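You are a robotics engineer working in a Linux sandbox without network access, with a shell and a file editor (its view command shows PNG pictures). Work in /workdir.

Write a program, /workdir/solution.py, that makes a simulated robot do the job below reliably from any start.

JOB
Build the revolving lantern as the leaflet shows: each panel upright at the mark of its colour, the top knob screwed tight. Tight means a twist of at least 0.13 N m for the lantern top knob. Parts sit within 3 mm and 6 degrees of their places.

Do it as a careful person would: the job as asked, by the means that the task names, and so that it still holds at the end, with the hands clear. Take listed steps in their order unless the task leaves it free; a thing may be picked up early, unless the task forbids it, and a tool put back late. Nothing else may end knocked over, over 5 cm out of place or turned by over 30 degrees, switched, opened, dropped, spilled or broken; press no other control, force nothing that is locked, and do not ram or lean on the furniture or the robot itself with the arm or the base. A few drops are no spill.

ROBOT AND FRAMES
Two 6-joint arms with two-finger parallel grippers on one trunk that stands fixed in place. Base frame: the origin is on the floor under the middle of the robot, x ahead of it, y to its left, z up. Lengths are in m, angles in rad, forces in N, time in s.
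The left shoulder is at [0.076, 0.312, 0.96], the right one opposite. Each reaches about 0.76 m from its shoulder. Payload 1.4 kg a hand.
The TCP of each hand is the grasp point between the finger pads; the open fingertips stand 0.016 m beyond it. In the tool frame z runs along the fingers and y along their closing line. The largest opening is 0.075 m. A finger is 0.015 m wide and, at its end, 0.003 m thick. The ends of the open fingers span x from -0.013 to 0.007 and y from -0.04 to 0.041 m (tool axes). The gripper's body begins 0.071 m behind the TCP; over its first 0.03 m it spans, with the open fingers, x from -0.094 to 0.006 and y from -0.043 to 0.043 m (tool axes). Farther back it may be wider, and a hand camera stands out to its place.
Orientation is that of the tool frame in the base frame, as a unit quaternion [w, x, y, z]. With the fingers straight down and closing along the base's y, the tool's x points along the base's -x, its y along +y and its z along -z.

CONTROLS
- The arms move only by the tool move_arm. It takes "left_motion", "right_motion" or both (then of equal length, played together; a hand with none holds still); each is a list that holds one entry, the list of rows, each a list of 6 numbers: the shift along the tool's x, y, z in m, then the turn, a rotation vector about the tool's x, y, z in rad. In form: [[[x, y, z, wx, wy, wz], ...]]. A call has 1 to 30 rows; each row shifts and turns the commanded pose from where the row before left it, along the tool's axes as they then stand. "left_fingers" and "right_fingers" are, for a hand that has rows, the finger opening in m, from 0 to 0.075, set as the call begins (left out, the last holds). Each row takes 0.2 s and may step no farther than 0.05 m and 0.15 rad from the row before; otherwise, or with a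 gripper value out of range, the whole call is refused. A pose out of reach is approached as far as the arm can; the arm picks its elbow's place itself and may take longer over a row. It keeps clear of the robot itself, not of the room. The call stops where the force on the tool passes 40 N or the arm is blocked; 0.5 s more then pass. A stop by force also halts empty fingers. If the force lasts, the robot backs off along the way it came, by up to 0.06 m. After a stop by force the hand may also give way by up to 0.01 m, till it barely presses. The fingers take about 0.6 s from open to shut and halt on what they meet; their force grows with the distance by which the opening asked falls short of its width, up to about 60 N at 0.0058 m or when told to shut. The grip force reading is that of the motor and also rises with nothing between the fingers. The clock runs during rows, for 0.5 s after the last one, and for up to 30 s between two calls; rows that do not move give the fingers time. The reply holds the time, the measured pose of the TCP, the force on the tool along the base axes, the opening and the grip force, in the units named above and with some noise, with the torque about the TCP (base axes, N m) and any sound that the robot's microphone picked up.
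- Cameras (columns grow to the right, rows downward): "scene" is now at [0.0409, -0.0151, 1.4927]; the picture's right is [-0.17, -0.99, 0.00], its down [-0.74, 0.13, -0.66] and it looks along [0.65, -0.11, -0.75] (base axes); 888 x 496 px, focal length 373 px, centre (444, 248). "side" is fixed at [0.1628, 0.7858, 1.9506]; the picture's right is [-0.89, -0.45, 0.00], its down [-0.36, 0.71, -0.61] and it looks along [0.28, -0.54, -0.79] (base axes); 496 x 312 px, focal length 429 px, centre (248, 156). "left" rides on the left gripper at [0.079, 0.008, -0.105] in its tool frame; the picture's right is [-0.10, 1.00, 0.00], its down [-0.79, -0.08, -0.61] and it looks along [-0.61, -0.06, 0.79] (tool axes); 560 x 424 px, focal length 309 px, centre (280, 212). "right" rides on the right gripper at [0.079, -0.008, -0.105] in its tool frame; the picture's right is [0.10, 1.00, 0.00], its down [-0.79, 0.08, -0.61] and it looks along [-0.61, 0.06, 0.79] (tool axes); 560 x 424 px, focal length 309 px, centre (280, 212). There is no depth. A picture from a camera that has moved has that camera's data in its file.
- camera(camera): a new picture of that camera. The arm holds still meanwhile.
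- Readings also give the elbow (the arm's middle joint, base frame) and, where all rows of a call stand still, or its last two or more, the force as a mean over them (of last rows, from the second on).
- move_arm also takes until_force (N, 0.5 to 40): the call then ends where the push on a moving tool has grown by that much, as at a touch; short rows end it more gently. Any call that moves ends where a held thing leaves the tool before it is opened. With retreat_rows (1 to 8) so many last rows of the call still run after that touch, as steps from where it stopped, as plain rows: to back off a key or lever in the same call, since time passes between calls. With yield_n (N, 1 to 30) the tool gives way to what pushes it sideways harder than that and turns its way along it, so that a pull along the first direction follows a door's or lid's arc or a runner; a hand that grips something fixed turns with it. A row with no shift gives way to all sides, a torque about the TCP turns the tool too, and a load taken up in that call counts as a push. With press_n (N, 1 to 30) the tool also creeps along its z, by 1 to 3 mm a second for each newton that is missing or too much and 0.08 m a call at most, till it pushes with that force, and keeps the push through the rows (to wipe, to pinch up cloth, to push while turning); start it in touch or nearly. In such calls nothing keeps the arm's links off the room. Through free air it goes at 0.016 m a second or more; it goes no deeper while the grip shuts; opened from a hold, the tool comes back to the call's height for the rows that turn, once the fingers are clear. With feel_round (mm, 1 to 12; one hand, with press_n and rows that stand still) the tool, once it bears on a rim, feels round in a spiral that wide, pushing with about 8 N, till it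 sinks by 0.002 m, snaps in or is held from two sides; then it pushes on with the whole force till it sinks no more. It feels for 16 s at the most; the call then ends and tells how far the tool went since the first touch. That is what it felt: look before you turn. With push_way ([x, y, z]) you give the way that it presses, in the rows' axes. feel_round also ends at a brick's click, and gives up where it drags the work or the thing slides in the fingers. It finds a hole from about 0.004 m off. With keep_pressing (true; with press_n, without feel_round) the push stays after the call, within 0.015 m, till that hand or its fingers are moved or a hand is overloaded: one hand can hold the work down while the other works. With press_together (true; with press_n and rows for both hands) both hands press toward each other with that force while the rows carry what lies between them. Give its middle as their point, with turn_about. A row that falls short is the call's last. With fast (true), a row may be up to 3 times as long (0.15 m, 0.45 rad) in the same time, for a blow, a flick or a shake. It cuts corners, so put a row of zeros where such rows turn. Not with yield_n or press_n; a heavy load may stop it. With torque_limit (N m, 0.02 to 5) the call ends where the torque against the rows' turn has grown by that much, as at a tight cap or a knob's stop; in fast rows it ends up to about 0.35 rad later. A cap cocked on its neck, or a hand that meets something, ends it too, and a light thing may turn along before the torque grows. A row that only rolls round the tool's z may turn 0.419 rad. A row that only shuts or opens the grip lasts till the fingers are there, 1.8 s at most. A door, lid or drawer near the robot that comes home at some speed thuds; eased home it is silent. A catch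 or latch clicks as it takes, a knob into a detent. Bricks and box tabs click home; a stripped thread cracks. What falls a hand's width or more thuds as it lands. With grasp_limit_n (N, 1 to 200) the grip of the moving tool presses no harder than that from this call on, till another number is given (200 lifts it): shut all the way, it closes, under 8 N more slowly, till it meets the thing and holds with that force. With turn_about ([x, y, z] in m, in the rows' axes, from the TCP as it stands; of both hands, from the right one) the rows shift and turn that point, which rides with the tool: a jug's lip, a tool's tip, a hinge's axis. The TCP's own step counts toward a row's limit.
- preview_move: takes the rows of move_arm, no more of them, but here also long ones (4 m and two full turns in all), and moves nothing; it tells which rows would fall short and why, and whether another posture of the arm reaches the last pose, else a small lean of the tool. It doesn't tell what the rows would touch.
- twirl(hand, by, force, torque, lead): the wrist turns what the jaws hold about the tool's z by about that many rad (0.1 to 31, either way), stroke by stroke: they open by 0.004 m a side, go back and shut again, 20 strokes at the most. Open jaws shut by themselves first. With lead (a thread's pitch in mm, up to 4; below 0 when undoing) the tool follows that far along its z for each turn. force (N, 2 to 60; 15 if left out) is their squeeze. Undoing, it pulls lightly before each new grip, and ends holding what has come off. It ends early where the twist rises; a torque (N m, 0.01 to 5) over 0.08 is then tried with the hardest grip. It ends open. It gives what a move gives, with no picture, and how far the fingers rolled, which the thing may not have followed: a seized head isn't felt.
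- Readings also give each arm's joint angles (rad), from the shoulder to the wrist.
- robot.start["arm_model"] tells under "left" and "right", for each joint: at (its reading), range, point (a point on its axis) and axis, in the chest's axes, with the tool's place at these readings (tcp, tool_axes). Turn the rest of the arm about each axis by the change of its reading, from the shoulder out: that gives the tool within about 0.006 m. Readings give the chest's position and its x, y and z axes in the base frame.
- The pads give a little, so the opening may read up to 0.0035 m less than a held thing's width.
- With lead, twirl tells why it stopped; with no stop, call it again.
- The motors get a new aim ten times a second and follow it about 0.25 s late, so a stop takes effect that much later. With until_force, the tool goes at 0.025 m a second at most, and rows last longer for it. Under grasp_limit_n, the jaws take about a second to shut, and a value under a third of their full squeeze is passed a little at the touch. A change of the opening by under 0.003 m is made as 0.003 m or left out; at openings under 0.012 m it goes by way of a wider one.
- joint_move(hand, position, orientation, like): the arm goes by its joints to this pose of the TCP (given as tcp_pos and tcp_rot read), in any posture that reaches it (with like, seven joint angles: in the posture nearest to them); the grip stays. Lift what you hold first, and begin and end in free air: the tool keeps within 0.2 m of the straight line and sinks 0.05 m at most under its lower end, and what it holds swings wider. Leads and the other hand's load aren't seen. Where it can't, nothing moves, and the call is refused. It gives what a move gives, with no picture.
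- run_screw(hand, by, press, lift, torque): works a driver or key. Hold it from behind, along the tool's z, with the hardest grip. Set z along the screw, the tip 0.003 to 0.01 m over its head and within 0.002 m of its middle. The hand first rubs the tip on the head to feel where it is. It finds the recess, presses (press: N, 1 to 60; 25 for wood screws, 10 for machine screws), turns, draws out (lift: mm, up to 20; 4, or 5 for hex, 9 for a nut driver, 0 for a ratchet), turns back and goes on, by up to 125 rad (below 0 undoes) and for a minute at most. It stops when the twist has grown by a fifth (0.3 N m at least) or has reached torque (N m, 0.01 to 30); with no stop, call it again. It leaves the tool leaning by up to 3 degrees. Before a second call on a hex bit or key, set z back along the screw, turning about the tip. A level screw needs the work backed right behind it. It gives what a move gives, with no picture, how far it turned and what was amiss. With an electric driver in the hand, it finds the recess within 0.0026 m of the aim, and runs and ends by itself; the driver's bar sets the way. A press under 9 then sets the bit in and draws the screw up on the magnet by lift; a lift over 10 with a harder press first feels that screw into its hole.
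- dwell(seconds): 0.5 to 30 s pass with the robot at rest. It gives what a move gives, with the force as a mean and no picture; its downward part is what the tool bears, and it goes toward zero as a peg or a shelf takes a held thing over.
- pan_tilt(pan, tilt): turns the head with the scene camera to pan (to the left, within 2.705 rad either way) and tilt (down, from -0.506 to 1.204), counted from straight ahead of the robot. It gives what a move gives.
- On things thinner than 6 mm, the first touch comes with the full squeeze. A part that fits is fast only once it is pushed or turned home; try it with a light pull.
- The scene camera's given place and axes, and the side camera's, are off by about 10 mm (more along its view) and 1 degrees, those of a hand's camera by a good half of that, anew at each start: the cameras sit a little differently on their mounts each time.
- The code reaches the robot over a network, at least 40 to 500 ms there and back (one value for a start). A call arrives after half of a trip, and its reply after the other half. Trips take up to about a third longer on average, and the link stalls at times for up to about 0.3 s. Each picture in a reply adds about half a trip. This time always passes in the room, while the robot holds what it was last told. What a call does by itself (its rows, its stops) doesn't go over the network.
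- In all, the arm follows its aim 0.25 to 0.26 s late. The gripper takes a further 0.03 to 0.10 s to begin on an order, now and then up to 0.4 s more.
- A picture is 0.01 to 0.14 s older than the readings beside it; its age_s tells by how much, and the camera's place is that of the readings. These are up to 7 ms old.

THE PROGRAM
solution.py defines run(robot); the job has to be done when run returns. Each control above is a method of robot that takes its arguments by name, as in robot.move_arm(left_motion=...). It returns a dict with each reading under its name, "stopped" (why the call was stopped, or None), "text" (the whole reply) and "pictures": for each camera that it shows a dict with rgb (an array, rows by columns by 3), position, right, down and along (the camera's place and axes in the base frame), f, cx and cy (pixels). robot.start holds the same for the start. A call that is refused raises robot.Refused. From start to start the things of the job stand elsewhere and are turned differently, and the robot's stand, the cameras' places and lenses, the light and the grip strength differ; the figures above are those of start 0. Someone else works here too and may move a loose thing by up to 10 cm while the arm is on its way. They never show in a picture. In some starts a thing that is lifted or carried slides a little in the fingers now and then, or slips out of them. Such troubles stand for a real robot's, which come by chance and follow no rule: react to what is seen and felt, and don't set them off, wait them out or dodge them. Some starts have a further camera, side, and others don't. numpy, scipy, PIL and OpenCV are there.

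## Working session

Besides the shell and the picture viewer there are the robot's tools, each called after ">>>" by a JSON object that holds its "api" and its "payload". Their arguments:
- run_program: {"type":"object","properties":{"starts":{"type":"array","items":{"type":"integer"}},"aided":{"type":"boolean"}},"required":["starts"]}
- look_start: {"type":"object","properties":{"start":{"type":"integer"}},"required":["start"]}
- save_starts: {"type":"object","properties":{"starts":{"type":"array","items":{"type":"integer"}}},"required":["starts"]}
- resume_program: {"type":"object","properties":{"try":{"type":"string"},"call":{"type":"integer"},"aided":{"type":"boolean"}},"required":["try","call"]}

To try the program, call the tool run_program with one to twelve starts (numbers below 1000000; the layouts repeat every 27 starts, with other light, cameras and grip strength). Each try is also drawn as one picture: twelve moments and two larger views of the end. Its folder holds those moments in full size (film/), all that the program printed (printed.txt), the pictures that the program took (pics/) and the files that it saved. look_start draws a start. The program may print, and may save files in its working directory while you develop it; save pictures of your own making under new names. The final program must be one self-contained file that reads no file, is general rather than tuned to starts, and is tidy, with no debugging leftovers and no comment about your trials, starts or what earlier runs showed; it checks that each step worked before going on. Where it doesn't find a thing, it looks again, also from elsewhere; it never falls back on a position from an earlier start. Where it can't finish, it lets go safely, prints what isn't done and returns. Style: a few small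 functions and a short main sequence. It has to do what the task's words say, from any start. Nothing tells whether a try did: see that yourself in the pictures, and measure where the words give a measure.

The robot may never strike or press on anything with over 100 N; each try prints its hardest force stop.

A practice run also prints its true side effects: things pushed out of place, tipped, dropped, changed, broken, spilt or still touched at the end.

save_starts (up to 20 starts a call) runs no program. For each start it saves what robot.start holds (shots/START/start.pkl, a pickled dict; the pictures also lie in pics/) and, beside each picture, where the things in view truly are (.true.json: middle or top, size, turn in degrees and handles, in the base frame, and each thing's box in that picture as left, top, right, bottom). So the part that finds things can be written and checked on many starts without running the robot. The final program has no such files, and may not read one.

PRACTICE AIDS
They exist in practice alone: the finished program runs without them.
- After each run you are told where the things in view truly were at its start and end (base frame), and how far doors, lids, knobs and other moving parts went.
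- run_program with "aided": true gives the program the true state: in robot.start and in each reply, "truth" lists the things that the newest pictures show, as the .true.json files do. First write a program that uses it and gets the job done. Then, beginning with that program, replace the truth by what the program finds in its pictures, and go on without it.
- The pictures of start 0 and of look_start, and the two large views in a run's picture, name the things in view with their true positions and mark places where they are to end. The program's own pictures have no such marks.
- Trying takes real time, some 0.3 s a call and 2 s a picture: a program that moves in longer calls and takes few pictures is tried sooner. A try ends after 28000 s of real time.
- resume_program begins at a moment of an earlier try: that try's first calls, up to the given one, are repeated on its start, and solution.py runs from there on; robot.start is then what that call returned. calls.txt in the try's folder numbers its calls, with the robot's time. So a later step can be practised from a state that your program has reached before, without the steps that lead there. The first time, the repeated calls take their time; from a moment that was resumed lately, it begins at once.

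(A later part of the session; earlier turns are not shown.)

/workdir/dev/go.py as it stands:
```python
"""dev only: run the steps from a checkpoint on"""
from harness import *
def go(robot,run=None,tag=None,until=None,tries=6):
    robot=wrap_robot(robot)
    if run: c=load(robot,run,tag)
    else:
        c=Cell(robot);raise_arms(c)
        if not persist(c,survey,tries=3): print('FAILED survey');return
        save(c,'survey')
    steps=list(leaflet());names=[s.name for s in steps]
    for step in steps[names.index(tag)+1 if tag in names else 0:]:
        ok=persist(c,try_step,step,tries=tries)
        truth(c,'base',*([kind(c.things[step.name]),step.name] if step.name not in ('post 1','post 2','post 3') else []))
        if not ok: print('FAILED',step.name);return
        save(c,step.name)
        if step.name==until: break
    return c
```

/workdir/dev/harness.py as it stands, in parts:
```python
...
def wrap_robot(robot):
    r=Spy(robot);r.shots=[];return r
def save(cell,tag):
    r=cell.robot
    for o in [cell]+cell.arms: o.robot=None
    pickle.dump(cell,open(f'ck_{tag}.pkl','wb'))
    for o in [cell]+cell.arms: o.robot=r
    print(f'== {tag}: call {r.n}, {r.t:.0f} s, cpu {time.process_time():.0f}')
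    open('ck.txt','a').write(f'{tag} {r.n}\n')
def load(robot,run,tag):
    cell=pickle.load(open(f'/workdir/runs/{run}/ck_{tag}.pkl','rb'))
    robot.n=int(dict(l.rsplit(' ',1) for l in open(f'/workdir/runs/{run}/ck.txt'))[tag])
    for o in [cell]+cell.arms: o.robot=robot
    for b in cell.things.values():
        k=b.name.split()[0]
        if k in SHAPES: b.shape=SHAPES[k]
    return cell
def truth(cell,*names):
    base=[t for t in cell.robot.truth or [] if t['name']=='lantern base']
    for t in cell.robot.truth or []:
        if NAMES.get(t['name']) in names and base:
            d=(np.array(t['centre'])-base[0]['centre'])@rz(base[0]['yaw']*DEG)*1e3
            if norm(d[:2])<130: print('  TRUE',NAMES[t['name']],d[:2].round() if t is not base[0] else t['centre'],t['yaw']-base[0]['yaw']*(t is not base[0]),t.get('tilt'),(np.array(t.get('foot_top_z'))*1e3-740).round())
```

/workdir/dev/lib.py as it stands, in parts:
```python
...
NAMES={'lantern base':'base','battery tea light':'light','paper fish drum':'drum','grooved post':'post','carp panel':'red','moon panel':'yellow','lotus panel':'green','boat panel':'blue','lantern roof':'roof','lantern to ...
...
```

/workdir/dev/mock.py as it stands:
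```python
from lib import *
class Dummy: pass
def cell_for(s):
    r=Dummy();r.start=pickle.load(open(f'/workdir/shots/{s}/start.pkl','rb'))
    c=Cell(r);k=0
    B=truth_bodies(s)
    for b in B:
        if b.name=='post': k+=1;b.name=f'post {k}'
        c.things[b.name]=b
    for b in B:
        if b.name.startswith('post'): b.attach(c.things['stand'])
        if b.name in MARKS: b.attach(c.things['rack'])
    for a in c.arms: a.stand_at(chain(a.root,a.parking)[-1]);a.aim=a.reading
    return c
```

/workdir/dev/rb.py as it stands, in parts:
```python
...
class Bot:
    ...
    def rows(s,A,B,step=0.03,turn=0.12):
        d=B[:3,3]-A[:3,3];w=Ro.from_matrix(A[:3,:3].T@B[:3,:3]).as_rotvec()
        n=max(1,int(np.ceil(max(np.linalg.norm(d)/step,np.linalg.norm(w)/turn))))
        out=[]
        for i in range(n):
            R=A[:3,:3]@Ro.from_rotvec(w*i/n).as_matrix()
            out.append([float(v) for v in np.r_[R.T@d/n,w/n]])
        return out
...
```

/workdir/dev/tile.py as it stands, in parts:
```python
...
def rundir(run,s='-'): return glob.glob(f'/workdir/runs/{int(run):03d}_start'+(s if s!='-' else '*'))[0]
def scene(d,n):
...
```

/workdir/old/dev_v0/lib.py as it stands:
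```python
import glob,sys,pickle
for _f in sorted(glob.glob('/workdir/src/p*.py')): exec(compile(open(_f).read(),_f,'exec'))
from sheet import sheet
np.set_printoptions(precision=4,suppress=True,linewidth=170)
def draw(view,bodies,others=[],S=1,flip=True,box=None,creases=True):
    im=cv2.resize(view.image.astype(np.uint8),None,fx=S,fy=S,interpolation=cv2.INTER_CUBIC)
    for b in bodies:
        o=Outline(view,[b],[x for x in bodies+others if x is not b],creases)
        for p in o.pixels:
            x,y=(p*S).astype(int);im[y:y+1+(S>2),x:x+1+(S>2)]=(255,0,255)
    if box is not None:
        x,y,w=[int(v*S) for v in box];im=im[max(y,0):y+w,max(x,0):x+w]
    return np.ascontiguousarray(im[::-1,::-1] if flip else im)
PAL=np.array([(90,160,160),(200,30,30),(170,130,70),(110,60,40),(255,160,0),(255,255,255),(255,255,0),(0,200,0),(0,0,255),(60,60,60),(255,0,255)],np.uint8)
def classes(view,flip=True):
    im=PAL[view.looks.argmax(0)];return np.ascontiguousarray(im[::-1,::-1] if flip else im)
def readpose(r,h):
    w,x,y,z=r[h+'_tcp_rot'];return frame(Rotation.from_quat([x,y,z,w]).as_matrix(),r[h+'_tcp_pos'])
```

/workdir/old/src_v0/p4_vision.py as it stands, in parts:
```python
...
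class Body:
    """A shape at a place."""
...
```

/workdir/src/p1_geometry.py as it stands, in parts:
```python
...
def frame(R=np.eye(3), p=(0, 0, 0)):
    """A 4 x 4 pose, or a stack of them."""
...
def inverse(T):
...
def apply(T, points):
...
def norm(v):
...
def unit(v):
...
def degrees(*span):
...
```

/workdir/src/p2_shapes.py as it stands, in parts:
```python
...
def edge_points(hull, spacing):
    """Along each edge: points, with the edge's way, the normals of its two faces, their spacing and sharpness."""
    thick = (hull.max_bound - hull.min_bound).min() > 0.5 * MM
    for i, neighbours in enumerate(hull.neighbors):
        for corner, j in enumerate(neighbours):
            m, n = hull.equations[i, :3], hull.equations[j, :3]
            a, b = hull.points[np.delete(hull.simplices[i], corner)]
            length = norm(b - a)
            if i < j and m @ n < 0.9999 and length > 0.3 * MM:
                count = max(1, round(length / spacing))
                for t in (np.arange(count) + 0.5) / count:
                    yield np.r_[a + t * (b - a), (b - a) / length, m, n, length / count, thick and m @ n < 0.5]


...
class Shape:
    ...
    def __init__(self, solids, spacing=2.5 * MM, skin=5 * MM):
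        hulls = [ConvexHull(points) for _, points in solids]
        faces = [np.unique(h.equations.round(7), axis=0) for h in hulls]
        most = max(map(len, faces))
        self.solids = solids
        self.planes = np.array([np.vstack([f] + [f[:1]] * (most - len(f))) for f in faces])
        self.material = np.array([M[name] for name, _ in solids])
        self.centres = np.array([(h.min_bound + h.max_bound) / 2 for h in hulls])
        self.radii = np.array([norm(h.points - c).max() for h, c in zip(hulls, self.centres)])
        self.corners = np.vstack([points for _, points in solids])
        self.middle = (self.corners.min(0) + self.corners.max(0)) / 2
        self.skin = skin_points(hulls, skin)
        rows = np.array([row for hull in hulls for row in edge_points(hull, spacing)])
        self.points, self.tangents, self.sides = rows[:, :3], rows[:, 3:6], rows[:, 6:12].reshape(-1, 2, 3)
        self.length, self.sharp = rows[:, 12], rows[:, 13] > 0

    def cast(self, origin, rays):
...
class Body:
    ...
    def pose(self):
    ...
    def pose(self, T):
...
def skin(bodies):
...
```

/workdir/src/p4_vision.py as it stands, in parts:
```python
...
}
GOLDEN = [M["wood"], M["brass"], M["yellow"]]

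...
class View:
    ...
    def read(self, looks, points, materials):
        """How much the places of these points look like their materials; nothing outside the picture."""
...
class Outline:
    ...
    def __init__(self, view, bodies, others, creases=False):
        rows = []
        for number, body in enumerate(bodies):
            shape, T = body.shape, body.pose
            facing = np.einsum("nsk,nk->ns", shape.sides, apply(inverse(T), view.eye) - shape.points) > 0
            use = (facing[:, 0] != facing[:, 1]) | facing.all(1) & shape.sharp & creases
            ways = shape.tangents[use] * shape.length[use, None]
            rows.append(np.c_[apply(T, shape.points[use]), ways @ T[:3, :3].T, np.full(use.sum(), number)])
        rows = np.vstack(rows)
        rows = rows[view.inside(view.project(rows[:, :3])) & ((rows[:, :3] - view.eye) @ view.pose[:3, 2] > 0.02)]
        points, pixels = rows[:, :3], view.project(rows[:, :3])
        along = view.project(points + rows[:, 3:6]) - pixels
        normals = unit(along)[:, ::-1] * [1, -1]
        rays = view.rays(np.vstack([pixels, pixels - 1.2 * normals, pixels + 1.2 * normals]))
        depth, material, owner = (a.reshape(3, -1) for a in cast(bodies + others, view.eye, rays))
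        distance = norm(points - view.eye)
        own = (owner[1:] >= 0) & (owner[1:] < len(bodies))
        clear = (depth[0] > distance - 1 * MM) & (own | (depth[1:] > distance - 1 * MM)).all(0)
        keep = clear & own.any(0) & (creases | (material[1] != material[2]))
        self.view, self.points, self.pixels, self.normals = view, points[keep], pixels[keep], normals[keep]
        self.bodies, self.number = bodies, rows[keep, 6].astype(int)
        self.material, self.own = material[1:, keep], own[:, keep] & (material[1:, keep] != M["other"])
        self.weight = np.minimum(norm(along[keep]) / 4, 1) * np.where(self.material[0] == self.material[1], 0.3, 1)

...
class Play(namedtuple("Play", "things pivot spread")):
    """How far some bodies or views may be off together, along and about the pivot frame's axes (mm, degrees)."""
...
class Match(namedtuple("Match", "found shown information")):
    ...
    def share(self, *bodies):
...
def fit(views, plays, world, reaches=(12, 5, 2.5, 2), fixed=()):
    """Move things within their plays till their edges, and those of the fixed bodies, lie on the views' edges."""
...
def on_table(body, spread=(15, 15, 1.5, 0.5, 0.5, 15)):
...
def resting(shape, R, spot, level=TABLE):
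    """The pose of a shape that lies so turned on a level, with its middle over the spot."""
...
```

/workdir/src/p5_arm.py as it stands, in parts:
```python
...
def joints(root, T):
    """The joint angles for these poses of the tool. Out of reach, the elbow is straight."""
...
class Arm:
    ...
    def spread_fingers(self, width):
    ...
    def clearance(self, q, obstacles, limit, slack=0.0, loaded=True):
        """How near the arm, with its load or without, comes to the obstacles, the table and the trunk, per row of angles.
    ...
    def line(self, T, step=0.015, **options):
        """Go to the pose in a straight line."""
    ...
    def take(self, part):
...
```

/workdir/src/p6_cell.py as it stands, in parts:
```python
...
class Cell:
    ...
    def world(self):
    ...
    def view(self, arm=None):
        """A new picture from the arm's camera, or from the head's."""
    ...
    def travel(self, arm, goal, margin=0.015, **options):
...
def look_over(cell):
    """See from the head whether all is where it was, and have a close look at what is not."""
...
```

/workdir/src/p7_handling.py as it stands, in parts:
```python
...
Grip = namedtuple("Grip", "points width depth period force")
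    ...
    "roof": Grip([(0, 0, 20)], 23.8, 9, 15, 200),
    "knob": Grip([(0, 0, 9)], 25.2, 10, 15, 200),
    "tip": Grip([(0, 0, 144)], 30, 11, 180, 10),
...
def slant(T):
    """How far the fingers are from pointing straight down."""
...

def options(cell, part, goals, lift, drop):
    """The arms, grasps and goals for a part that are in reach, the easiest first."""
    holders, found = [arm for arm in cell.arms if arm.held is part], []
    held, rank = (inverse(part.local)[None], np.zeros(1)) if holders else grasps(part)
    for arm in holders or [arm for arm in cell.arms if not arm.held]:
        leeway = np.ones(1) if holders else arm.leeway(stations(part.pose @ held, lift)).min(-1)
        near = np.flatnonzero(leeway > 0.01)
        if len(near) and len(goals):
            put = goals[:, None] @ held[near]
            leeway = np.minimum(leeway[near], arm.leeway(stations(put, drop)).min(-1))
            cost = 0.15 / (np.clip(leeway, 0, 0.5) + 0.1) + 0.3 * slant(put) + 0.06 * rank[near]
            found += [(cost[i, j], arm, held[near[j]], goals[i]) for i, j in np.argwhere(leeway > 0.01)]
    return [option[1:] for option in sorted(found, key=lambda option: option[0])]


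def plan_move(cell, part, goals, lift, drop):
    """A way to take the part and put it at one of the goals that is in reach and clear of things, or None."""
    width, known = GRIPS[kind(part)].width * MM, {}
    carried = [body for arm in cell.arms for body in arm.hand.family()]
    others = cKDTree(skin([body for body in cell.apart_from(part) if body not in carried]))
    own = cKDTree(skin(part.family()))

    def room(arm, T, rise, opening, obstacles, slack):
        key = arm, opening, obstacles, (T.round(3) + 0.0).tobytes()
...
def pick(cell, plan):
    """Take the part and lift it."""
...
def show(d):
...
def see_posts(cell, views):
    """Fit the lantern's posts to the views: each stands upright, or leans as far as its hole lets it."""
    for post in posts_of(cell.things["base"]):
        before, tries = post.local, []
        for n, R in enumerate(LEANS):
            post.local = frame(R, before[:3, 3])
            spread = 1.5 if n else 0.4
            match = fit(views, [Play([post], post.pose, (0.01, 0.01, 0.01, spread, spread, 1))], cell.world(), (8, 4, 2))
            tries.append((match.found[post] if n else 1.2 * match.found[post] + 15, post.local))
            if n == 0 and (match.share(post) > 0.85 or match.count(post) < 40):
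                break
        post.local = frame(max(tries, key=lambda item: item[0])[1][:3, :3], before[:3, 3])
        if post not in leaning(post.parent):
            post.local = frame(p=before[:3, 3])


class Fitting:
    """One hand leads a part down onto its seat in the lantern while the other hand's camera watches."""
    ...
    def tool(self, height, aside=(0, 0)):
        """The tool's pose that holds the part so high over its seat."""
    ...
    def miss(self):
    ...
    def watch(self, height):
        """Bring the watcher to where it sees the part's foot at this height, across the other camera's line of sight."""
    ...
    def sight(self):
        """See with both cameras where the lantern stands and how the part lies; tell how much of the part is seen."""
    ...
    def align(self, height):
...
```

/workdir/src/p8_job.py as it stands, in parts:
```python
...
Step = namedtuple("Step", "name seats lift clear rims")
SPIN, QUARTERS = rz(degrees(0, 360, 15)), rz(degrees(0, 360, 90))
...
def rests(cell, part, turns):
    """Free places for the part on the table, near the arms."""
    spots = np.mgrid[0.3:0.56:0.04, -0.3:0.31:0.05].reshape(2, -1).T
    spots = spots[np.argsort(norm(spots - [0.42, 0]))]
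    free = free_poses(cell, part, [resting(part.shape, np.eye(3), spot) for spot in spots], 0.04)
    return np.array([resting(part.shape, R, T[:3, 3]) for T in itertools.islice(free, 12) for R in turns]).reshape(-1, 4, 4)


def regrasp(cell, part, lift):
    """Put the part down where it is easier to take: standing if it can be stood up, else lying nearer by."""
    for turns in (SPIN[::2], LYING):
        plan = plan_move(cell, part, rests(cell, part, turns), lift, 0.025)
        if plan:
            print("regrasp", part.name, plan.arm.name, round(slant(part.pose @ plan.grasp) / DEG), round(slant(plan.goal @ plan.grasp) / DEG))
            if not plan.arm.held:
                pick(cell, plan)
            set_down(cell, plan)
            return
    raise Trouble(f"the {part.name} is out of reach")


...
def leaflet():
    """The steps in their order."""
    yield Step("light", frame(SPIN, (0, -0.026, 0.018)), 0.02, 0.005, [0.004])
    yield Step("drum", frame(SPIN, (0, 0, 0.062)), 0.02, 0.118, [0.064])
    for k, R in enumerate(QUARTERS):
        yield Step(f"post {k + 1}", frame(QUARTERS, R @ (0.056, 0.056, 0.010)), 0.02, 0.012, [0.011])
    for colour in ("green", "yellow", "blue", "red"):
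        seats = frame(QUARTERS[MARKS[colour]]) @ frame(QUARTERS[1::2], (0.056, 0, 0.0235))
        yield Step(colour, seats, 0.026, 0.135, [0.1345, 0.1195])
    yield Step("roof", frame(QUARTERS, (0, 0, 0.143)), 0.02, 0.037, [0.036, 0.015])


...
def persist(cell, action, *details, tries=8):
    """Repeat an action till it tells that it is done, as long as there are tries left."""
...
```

```bash
cd /workdir; python3 - <<'E'
import re
p='src/p4_vision.py';s=open(p).read()
s=s.replace("""            facing = np.einsum("nsk,nk->ns", shape.sides, apply(inverse(T), view.eye) - shape.points) > 0
            use = (facing[:, 0] != facing[:, 1]) | facing.all(1) & shape.sharp & creases
""","""            sights = unit(apply(inverse(T), view.eye) - shape.points)
            facing = np.einsum("nsk,nk->ns", shape.sides, sights) > 0
            use = (facing[:, 0] != facing[:, 1]) | facing.all(1) & shape.sharp & creases
            use &= ~shape.flat.any(1) | (np.abs((shape.flat * sights).sum(1)) > GRAZE)
""")
s=s.replace('GOLDEN = [','GRAZE = 0.2\nGOLDEN = [')
open(p,'w').write(s)
p='src/p2_shapes.py';s=open(p).read()
s=s.replace('''    """Along each edge: points, with the edge's way, the normals of its two faces, their spacing and sharpness."""
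    thick = (hull.max_bound - hull.min_bound).min() > 0.5 * MM
''','''    """Along each edge: points, the edge's way, its faces' normals, a flat mark's normal, the spacing, the sharpness."""
    flat = hull.max_bound - hull.min_bound < 0.5 * MM
''')
s=s.replace("m, n, length / count, thick and m @ n < 0.5]","m, n, flat, length / count, m @ n < 0.5]")
s=s.replace("        self.length, self.sharp = rows[:, 12], rows[:, 13] > 0\n","        self.flat, self.length = rows[:, 12:15], rows[:, 15]\n        self.sharp = (rows[:, 16] > 0) & ~self.flat.any(1)\n")
open(p,'w').write(s)
E
cat > /tmp/t11.py <<'E'
import sys;sys.path.insert(0,'/workdir/dev')
from tile import *
import lib
for run,ns in ((25,(3,5,7,9,11,20,22,27,29,31,33)),(24,(110,112,114,123,125,127))):
  for n in ns:
    k,v,c=scene(rundir(run),n);k2,v2,_=scene(rundir(run),n+1)
    base=c.things['base'];part=c.things[k['label'].split()[2]];arm=min(c.arms,key=lambda a:norm(a.pose[:3,3]-part.middle));arm.take(part)
    seat=min((base.pose@s for s in [st for st in leaflet() if st.name==part.name][0].seats),key=lambda T:norm(gap(T,part.pose)[3:]));seat=inverse(base.pose)@seat
    tr={NAMES.get(t['name']):t for t in k['truth']}
    tm=''
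    if part.name in tr and 'base' in tr:
        tm=((np.array(tr[part.name]['centre'])-tr['base']['centre'])@base.pose[:3,:3]@seat[:3,:3]*1e3-(seat[:3,3]*[1,1,0])@seat[:3,:3]*1e3)[:2].round(),tr[part.name].get('tilt')
    P,B,V=part.pose,base.pose,v2.pose;out=[]
    for g in (0,0.2,0.35):
        lib.GRAZE=g
        part.pose,base.pose,v2.pose=P,B,V
        for r in range(2):
            middle=frame(p=base.middle)
            plays=[Play([base,v2],middle,(6,6,3,.5,.5,1)),on_table(base,(2,2,.5,.2,.2,1.5)),Play([part],arm.pose,(3,1,3,2,3,2))]
            m=fit([v,v2],plays,c.world(),(14,7,3.5,2,2))
        mid=(apply(inverse(base.pose@seat),part.middle)*1e3)[:2].round(1)
        out.append(f"{mid}{show(gap(base.pose@seat,part.pose))[3:]} {m.share(part):.2f}")
    print(run,n,tm,*out,sep=' | ')
E
python3 /tmp/t11.py
```

```text
25 | 3 | (array([-0., -8.]), 5) | [  4.1 -10.4][-6.1 -0.7  1.4] 0.83 | [  4.2 -10.4][-6.  -0.8  1.4] 0.86 | [  4.2 -10.4][-6.  -0.8  1.4] 0.86
25 | 5 | (array([-5.,  0.]), 2) | [-1.6 -0.6][ 0.6 -0.7 -0.9] 0.83 | [-1.6 -0.8][ 0.7 -0.7 -0.8] 0.84 | [-1.6 -0.8][ 0.7 -0.7 -0.8] 0.84
25 | 7 | (array([-5.,  2.]), 1) | [-1.2 -0.7][-0.5  0.4  1.4] 0.79 | [-0.2  1.8][ 0.7 -0.2 -0.2] 0.78 | [-0.2  1.8][ 0.7 -0.2 -0.2] 0.78
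25 | 9 | (array([-3.,  2.]), 2) | [1.7 3.8][ 0.8 -0.8 -0.9] 0.81 | [1.7 3.8][ 0.9 -0.8 -0.9] 0.81 | [1.7 3.8][ 0.9 -0.8 -0.9] 0.81
25 | 11 | (array([-5., -3.]), 1) | [ 0.8 -0.8][-0.1 -0.5 -0.8] 0.81 | [ 0.9 -0.8][-0.  -0.5 -0.7] 0.82 | [ 0.9 -0.8][-0.  -0.5 -0.7] 0.82
25 | 20 | (array([ 4., -5.]), 5) | [ 2.8 -5.7][-5.3  0.3  1.6] 0.81 | [ 2.6 -5.4][-5.3  0.4 -0.2] 0.86 | [ 2.5 -5.4][-5.3  0.4 -0.3] 0.86
25 | 22 | (array([ 6., -2.]), 0) | [ 2.  -2.7][-0.1 -0.  -1.1] 0.86 | [ 2.  -2.8][-0.1 -0.  -1. ] 0.90 | [ 2.  -2.8][-0.1 -0.  -1. ] 0.90
25 | 27 | (array([8., 1.]), 1) | [4.5 0.4][0.3 0.9 1. ] 0.82 | [4.5 0.2][0.1 1.  0.5] 0.87 | [4.5 0.2][0.1 1.  0.4] 0.87
25 | 29 | (array([ 6., -1.]), 0) | [ 2.  -1.3][ 0.1 -0.  -0.5] 0.85 | [ 2.1 -1.3][ 0.1 -0.  -0.5] 0.88 | [ 2.1 -1.4][ 0.1 -0.  -0.5] 0.88
25 | 31 | (array([5., 1.]), 0) | [0.6 0.5][ 0.2 -0.1  0.1] 0.84 | [0.5 0.5][ 0.1 -0.2  0. ] 0.88 | [0.6 0.3][ 0.2 -0.1 -0. ] 0.88
25 | 33 | (array([3., 0.]), 0) | [-0.4  0.4][ 0.   0.2 -0.2] 0.84 | [-0.4  0.3][ 0.   0.2 -0.1] 0.87 | [-0.4  0.3][ 0.1  0.2 -0.1] 0.87
24 | 110 | (array([-4.,  7.]), 5) | [-0.7  5.5][ 4.6  1.1 -0.6] 0.86 | [-0.7  5.5][ 4.6  1.1 -0.5] 0.88 | [-0.7  5.5][ 4.6  1.1 -0.5] 0.88
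24 | 112 | (array([-1.,  0.]), 0) | [ 1.3 -0.2][-0.6  0.  -0.7] 0.88 | [ 1.3 -0.3][-0.6  0.  -0.7] 0.88 | [ 1.3 -0.3][-0.6  0.  -0.7] 0.88
24 | 114 | (array([-3.,  1.]), 1) | [-0.5  0.5][0.2 0.1 0.2] 0.89 | [-0.5  0.5][0.1 0.1 0.2] 0.90 | [-0.5  0.5][0.1 0.1 0.2] 0.90
24 | 123 | (array([ 6., -2.]), 3) | [ 4.1 -4.4][-3.3 -0.6  0. ] 0.72 | [ 4.5 -3.5][-3.  -0.7 -0.3] 0.78 | [ 4.5 -3.5][-3.  -0.7 -0.3] 0.78
24 | 125 | (array([-0., -2.]), 1) | [-1.4 -1.5][ 0.9 -0.1 -0.1] 0.72 | [-1.5 -1.5][ 0.9 -0.1 -0.1] 0.84 | [-1.5 -1.5][ 0.9 -0.1 -0.1] 0.84
24 | 127 | (array([ 1., -0.]), 0) | [0.3 0.4][ 0.1 -0.3  0.1] 0.70 | [0.3 0.4][ 0.1 -0.2  0.1] 0.85 | [0.3 0.4][ 0.1 -0.2  0.1] 0.85
```

```bash
cd /workdir; python3 - <<'E'
p='src/p4_vision.py';s=open(p).read()
s=s.replace("> GRAZE)","> 0.2)").replace('GRAZE = 0.2\n','')
open(p,'w').write(s)
p='src/p7_handling.py';s=open(p).read()
s=s.replace("tries.append((match.found[post] if n else 1.2 * match.found[post] + 15, post.local))","tries.append((match.share(post) - (0.09 if n else 0), post.local))")
s=s.replace('''def options(cell, part, goals, lift, drop):''','''def options(cell, part, goals, lift, drop, most_slant):''')
s=s.replace('''            found += [(cost[i, j], arm, held[near[j]], goals[i]) for i, j in np.argwhere(leeway > 0.01)]''',
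'''            good = (leeway > 0.01) & (slant(put) <= most_slant)
            found += [(cost[i, j], arm, held[near[j]], goals[i]) for i, j in np.argwhere(good)]''')
s=s.replace("def plan_move(cell, part, goals, lift, drop):","def plan_move(cell, part, goals, lift, drop, most_slant=np.pi):")
s=s.replace("options(cell, part, goals, lift, drop)\n    for margin","options(cell, part, goals, lift, drop, most_slant)\n    for margin")
open(p,'w').write(s)
p='src/p8_job.py';s=open(p).read()
s=s.replace('''    yield Step("roof", frame(QUARTERS, (0, 0, 0.143)), 0.02, 0.037, [0.036, 0.015])''','''    yield Step("roof", frame(QUARTERS, (0, 0, 0.144)), 0.02, 0.036, [0.035, 0.014])''')
open(p,'w').write(s)
E
cat > /tmp/t12.py <<'E'
import sys;sys.path.insert(0,'/workdir/dev')
from mock import *
c=cell_for(3);k=c.things['knob']
for n in list(c.things):
    if n not in('knob',): c.things.pop(n)
c.things['base']=Body('base',SHAPES['base'],frame(p=(.37,.9,TABLE)))
goals=rests(c,k,SPIN[::2]);print(len(goals))
for spot in ((.36,-.2),(.45,-.15),(.52,-.07),(.58,-.12),(.63,-.12),(.68,-.12)):
    out=[]
    for y in range(0,360,30):
        k.pose=resting(k.shape,rz(y*DEG)@ry(np.pi/2),np.array(spot))
        t=time.time();p=plan_move(c,k,goals,.02,.025)
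        out.append(f'{y}:'+('--' if not p else f'{p.arm.name[0]}{slant(k.pose@p.grasp)/DEG:.0f}/{slant(p.goal@p.grasp)/DEG:.0f}'))
    print(spot,*out,round(time.time()-t,1),flush=True)
E
python3 /tmp/t12.py
```

```text
144
(0.36, -0.2) 0:-- 30:-- 60:-- 90:-- 120:-- 150:-- 180:-- 210:-- 240:-- 270:-- 300:-- 330:-- 0.2
(0.45, -0.15) 0:-- 30:-- 60:-- 90:-- 120:-- 150:-- 180:-- 210:-- 240:-- 270:-- 300:-- 330:-- 0.1
(0.52, -0.07) 0:-- 30:-- 60:-- 90:-- 120:-- 150:-- 180:-- 210:-- 240:-- 270:-- 300:-- 330:-- 0.0
(0.58, -0.12) 0:-- 30:-- 60:-- 90:-- 120:-- 150:-- 180:-- 210:-- 240:-- 270:-- 300:-- 330:-- 0.0
(0.63, -0.12) 0:-- 30:-- 60:-- 90:-- 120:-- 150:-- 180:-- 210:-- 240:-- 270:-- 300:-- 330:-- 0.0
(0.68, -0.12) 0:-- 30:-- 60:-- 90:-- 120:-- 150:-- 180:-- 210:-- 240:-- 270:-- 300:-- 330:-- 0.0
```

```bash
cd /workdir; cat > /tmp/t13.py <<'E'
import sys;sys.path.insert(0,'/workdir/dev')
from mock import *
c=cell_for(3);k=c.things['knob']
for n in list(c.things):
    if n not in('knob',): c.things.pop(n)
c.things['base']=Body('base',SHAPES['base'],frame(p=(.37,.9,TABLE)))
goals=rests(c,k,SPIN[::2]);print(len(goals),goals[0])
k.pose=resting(k.shape,rz(90*DEG)@ry(np.pi/2),np.array((.45,-.15)))
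O=options(c,k,goals,.02,.025,np.pi);print(len(O))
far=cKDTree([[9,9,9]]);own=cKDTree(skin([k]))
seen=set()
for arm,g,goal in O:
    key=(round(slant(k.pose@g)/DEG),round(slant(goal@g)/DEG),round(float((k.pose@g)[2,0]),1),round(float((goal@g)[2,0]),1))
    if key in seen: continue
    seen.add(key)
    arm.spread_fingers(.047)
    print(key,arm.name,[ (arm.clearance(joints(arm.root,T[None]),o,.05,0,False)*1e3).round(1) for T,o in ((k.pose@g,far),(k.pose@g,own),(goal@g,far))])
E
python3 /tmp/t13.py
```

```text
144 [[1.   0.   0.   0.42]
 [0.   1.   0.   0.  ]
 [0.   0.   1.   0.74]
 [0.   0.   0.   1.  ]]
588
(75, 15, -1.0, 0.3) left [array([-52.5]), array([-52.5]), array([1.8])]
(70, 20, -0.9, 0.3) left [array([-40.4]), array([-40.4]), array([1.5])]
(65, 25, -0.9, 0.4) left [array([-28.]), array([-28.]), array([1.3])]
(60, 30, -0.9, 0.5) left [array([-15.2]), array([-15.2]), array([1.2])]
(55, 35, -0.8, 0.6) left [array([-2.2]), array([-2.2]), array([1.1])]
(50, 40, -0.8, 0.6) left [array([4.1]), array([4.1]), array([-3.8])]
(45, 45, -0.7, 0.7) left [array([4.1]), array([4.1]), array([-12.9])]
(40, 50, -0.6, 0.8) left [array([4.2]), array([4.2]), array([-21.9])]
(35, 55, -0.6, 0.8) left [array([4.3]), array([4.3]), array([-30.6])]
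(15, 75, 0.3, -1.0) right [array([5.4]), array([5.4]), array([-56.2])]
(10, 80, 0.2, -1.0) right [array([5.7]), array([5.7]), array([-67.7])]
(20, 70, 0.3, -0.9) right [array([5.2]), array([5.2]), array([-44.1])]
(25, 65, 0.4, -0.9) right [array([5.]), array([5.]), array([-31.6])]
(5, 85, 0.1, -1.0) right [array([6.1]), array([6.1]), array([-78.7])]
(10, 80, -0.2, 1.0) right [array([5.7]), array([5.7]), array([-69.7])]
(30, 60, 0.5, -0.9) right [array([4.9]), array([4.9]), array([-18.9])]
(0, 90, -0.0, -1.0) right [array([6.5]), array([6.5]), array([-89.])]
(15, 75, -0.3, 1.0) right [array([5.3]), array([5.3]), array([-62.])]
(5, 85, -0.1, 1.0) right [array([6.2]), array([6.2]), array([-77.7])]
(20, 70, -0.3, 0.9) right [array([4.9]), array([4.9]), array([-54.8])]
```

```bash
cd /workdir; python3 - <<'E'
p='src/p7_handling.py';s=open(p).read()
s=s.replace('"knob": Grip([(0, 0, 9)], 25.2, 10, 15, 200),','"knob": Grip([(0, 0, 10)], 25.2, 10, 15, 200),')
open(p,'w').write(s)
p='src/p8_job.py';s=open(p).read()
s=s.replace("for turns in (SPIN[::2], LYING):","for turns in (SPIN[::2], SPIN[::2] @ ry(-20 * DEG), LYING):")
s=s.replace("return np.array([resting(part.shape, R, T[:3, 3]) for T","return np.array([resting(part.shape, R, apply(T, part.shape.middle)) for T")
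open(p,'w').write(s)
E
sed -i 's/goals=rests(c,k,SPIN\[::2\])/goals=rests(c,k,SPIN[::2]@ry(-20*DEG))/; s/ry(np.pi\/2)/ry(-np.pi\/2)/' /tmp/t12.py; python3 /tmp/t12.py
```

```text
144
(0.36, -0.2) 0:l50/20 30:r35/35 60:r35/35 90:r40/30 120:r35/35 150:r20/50 180:r20/50 210:r20/50 240:l50/20 270:l50/20 300:l50/20 330:l50/20 0.1
(0.45, -0.15) 0:l50/20 30:r35/35 60:r45/25 90:r50/20 120:r20/50 150:r20/50 180:-- 210:-- 240:-- 270:l50/20 300:l50/20 330:l50/20 0.1
(0.52, -0.07) 0:l50/20 30:r50/20 60:r50/20 90:r50/20 120:-- 150:-- 180:-- 210:-- 240:-- 270:l50/20 300:l50/20 330:l50/20 0.1
(0.58, -0.12) 0:r50/20 30:r50/20 60:r50/20 90:r50/20 120:-- 150:-- 180:-- 210:-- 240:-- 270:-- 300:l50/20 330:r50/20 0.0
(0.63, -0.12) 0:r50/20 30:r50/20 60:r50/20 90:-- 120:-- 150:-- 180:-- 210:-- 240:-- 270:-- 300:-- 330:r50/20 0.0
(0.68, -0.12) 0:r50/20 30:r50/20 60:r50/20 90:-- 120:-- 150:-- 180:-- 210:-- 240:-- 270:-- 300:-- 330:-- 0.0
```

```bash
cd /workdir; python3 - <<'E'
p='src/p8_job.py';s=open(p).read()
s=s.replace("SPIN[::2] @ ry(-20 * DEG), LYING):","SPIN[::2] @ ry(-20 * DEG), rz(degrees(-90, 91, 15)) @ ry(-np.pi / 2)):")
open(p,'w').write(s)
E
cat > solution.py <<'E'
import sys;sys.path.insert(0,'/workdir/dev')
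from go import *
def run(robot):
    robot=wrap_robot(robot);c=load(robot,'025_start30','roof')
    base,part=c.things['base'],c.things['knob']
    c.things['roof'].local=frame(c.things['roof'].local[:3,:3],(0,0,.144))
    seats=frame(SPIN,(0,0,.168))
    def get(c):
        look_over(c)
        plan=plan_move(c,part,base.pose@seats,.02,.04,1*DEG)
        if not plan:
            regrasp(c,part,.02);return False
        c.plan=plan
        pick(c,plan)
    if not persist(c,get): return
    save(c,'picked')
    f=Fitting(c,c.plan);f.watch(.0115);c.travel(f.arm,f.tool(f.top),.012);f.sight()
    f.align(.018);c.f=f
    truth(c,'base','knob')
    save(c,'over')
    for h in (15,12,9,6,3,0):
        f.arm.line(f.tool(h*MM),.003);print(h,show(f.miss()),robot.last[f.arm.name+'_contact_force'])
    f.sight();truth(c,'base','knob')
    save(c,'down')
E
```

```text
(no output)
```

>>> {"api": "resume_program", "payload": {"try": "025_start30", "call": 664, "aided": true}}

```text
start 30: the program ran to its end; ended at 1225 s after 10 calls; force stops 0; side effects: ln carp on the floor; picture: runs/026_start30/film.png
truly, at the start (base frame, m): lantern base middle [0.559, 0.107, 0.83], turned 151.0 degrees; battery tea light middle [0.47, 0.451, 0.755], turned 83.0 degrees; paper fish drum middle [0.653, -0.161, 0.774], turned -27.0 degrees; grooved post middle [0.372, 0.404, 0.824], turned -89.0 degrees; grooved post middle [0.373, 0.356, 0.824], turned -89.0 degrees; grooved post middle [0.373, 0.308, 0.824], turned -89.0 degrees; grooved post middle [0.374, 0.26, 0.824], turned -89.0 degrees; carp panel middle [0.523, -0.261, 0.805], turned -72.0 degrees; moon panel middle [0.38, -0.306, 0.805], turned -72.0 degrees; lotus panel middle [0.472, -0.277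, 0.805], turned -72.0 degrees; boat panel middle [0.428, -0.291, 0.805], turned -72.0 degrees; lantern roof middle [0.594, 0.34, 0.752], turned 90.0 degrees; lantern top knob middle [0.522, -0.072, 0.753], turned -172.0 degrees; post block middle [0.373, 0.332, 0.752], turned -89.0 degrees; slotted block middle [0.45, -0.284, 0.753], turned -72.0 degrees
truly, at the end (base frame, m): lantern base middle [0.375, -0.045, 0.83], turned 175.0 degrees; paper fish drum middle [0.375, -0.045, 0.836], turned -39.0 degrees; grooved post middle [0.324, 0.015, 0.824], turned -96.0 degrees; grooved post middle [0.436, 0.005, 0.824], turned -96.0 degrees; grooved post middle [0.426, -0.106, 0.824], turned -95.0 degrees; grooved post middle [0.314, -0.096, 0.824], turned -96.0 degrees; carp panel middle [0.229, 0.166, 0.031], turned -84.0 degrees; moon panel middle [0.319, -0.041, 0.823], turned 84.0 degrees; lotus panel middle [0.37, -0.101, 0.823], turned -5.0 degrees; boat panel middle [0.43, -0.051, 0.823], turned 85.0 degrees; lantern roof middle [0.582, 0.319, 0.752], turned 82.0 degrees; lantern top knob middle [0.522, -0.072, 0.753], turned -172.0 degrees; post block middle [0.373, 0.332, 0.752], turned -89.0 degrees; slotted block middle [0.451, -0.284, 0.753], turned -73.0 degrees
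, tilt: [0.0, 0.998]
Trying again: the left arm stopped: out of reach.
 [base 0.40/293 4] [stand 0.94/66 4] [rack 0.82/73 12] [knob 0.00/0 0]
Trying again: the knob is out of reach.
 [base 0.41/293 4] [stand 0.94/66 4] [rack 0.82/73 12] [knob 0.00/0 0]
Trying again: the knob is out of reach.
 [base 0.41/293 4] [stand 0.95/66 4] [rack 0.81/73 12] [knob 0.00/0 0]
Trying again: the knob is out of reach.
 [base 0.42/293 4] [stand 0.95/66 4] [rack 0.81/73 12] [knob 0.00/0 0]
Trying again: the knob is out of reach.
 [base 0.42/293 4] [stand 0.95/66 4] [rack 0.81/73 12] [knob 0.00/0 0]
Trying again: the knob is out of reach.
 [base 0.41/293 4] [stand 0.94/66 4] [rack 0.82/73 12] [knob 0.00/0 0]
Trying again: the knob is out of reach.
 [base 0.42/293 4] [stand 0.94/66 4] [rack 0.83/73 12] [knob 0.00/0 0]
Trying again: the knob is out of reach.
```

View /workdir/runs/026_start30/film.png

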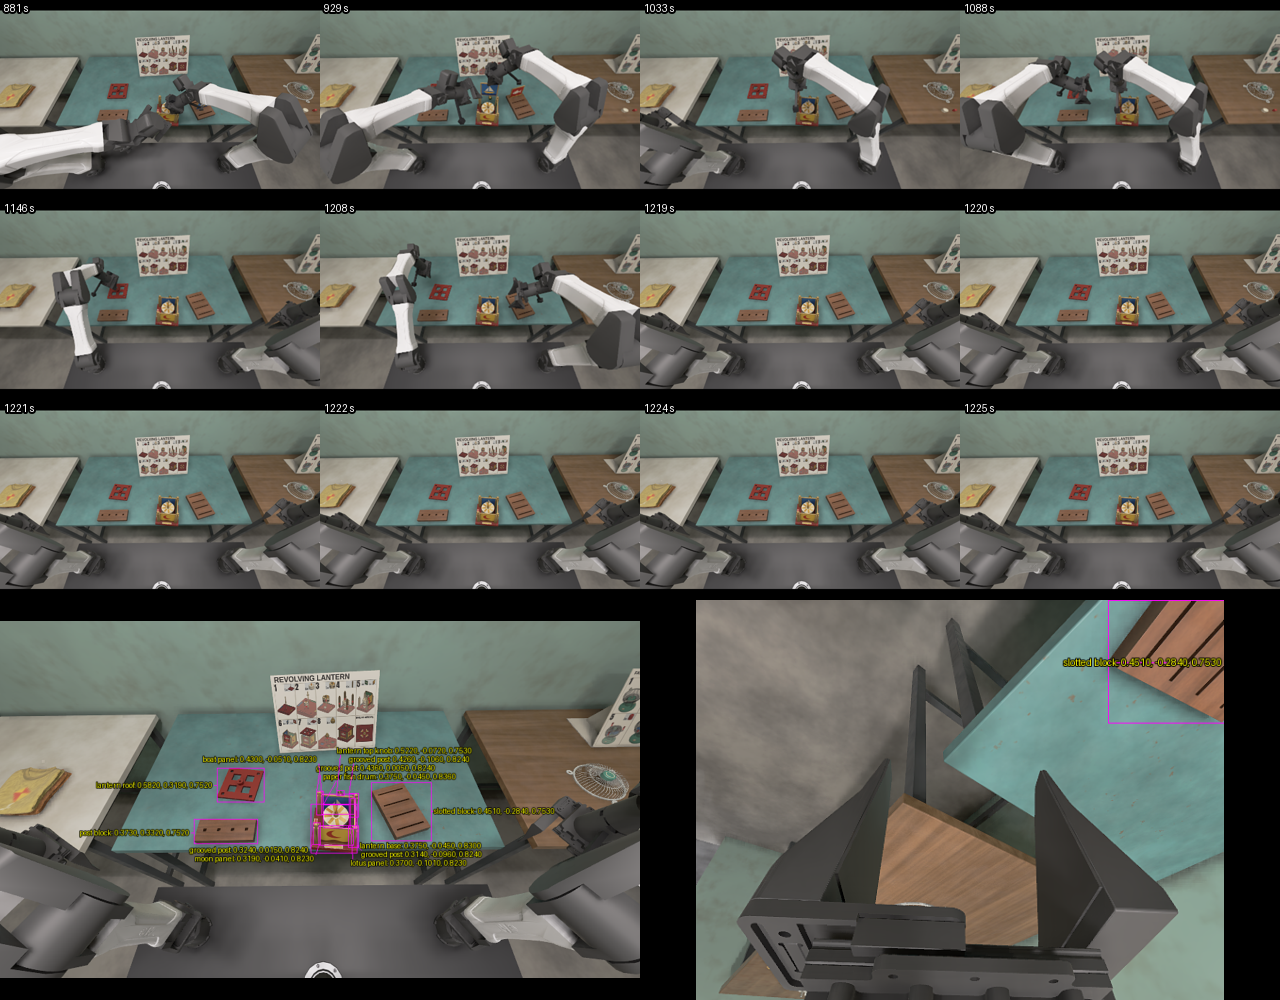

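```bash
cd /workdir; head -20 runs/026_start30/printed.txt | cut -c1-600; sed -n '480,490p;555,566p;660,668p' runs/026_start30/calls.txt; echo; sed -n '480,490p;555,566p;660,668p' runs/025_start30/calls.txt
```

```text
, tilt: [0.0, 0.998]
Trying again: the left arm stopped: out of reach.
 [base 0.40/293 4] [stand 0.94/66 4] [rack 0.82/73 12] [knob 0.00/0 0]
Trying again: the knob is out of reach.
 [base 0.41/293 4] [stand 0.94/66 4] [rack 0.82/73 12] [knob 0.00/0 0]
Trying again: the knob is out of reach.
 [base 0.41/293 4] [stand 0.95/66 4] [rack 0.81/73 12] [knob 0.00/0 0]
Trying again: the knob is out of reach.
 [base 0.42/293 4] [stand 0.95/66 4] [rack 0.81/73 12] [knob 0.00/0 0]
Trying again: the knob is out of reach.
 [base 0.42/293 4] [stand 0.95/66 4] [rack 0.81/73 12] [knob 0.00/0 0]
Trying again: the knob is out of reach.
 [base 0.41/293 4] [stand 0.94/66 4] [rack 0.82/73 12] [knob 0.00/0 0]
Trying again: the knob is out of reach.
 [base 0.42/293 4] [stand 0.94/66 4] [rack 0.83/73 12] [knob 0.00/0 0]
Trying again: the knob is out of reach.
480 879.5 s move_arm
481 881.0 s move_arm
482 881.1 s camera
483 881.5 s camera
484 887.0 s move_arm
485 893.5 s move_arm
486 893.6 s camera
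487 897.8 s move_arm
488 898.0 s camera
489 899.4 s move_arm
490 901.6 s move_arm
555 1014.2 s camera
556 1019.6 s move_arm
557 1021.5 s move_arm
558 1021.7 s camera
559 1022.0 s camera
560 1026.8 s move_arm
561 1033.0 s move_arm
562 1037.9 s move_arm
563 1038.0 s camera
564 1044.1 s move_arm
565 1044.3 s camera
566 1045.9 s move_arm
660 1202.4 s move_arm
661 1203.5 s move_arm
662 1204.9 s move_arm
663 1205.2 s camera
664 1205.5 s camera
665 1207.8 s move_arm
666 1212.3 s move_arm
667 1218.1 s move_arm
668 1218.2 s camera

480 879.5 s move_arm
481 881.0 s move_arm
482 881.1 s camera
483 881.5 s camera
484 887.0 s move_arm
485 893.5 s move_arm
486 893.6 s camera
487 897.8 s move_arm
488 898.0 s camera
489 899.4 s move_arm
490 901.6 s move_arm
555 1014.2 s camera
556 1019.6 s move_arm
557 1021.5 s move_arm
558 1021.7 s camera
559 1022.0 s camera
560 1026.8 s move_arm
561 1033.0 s move_arm
562 1037.7 s move_arm
563 1037.8 s camera
564 1043.9 s move_arm
565 1044.1 s camera
566 1045.7 s move_arm
660 1203.4 s move_arm
661 1204.5 s move_arm
662 1205.9 s move_arm
663 1206.2 s camera
664 1206.5 s camera
```

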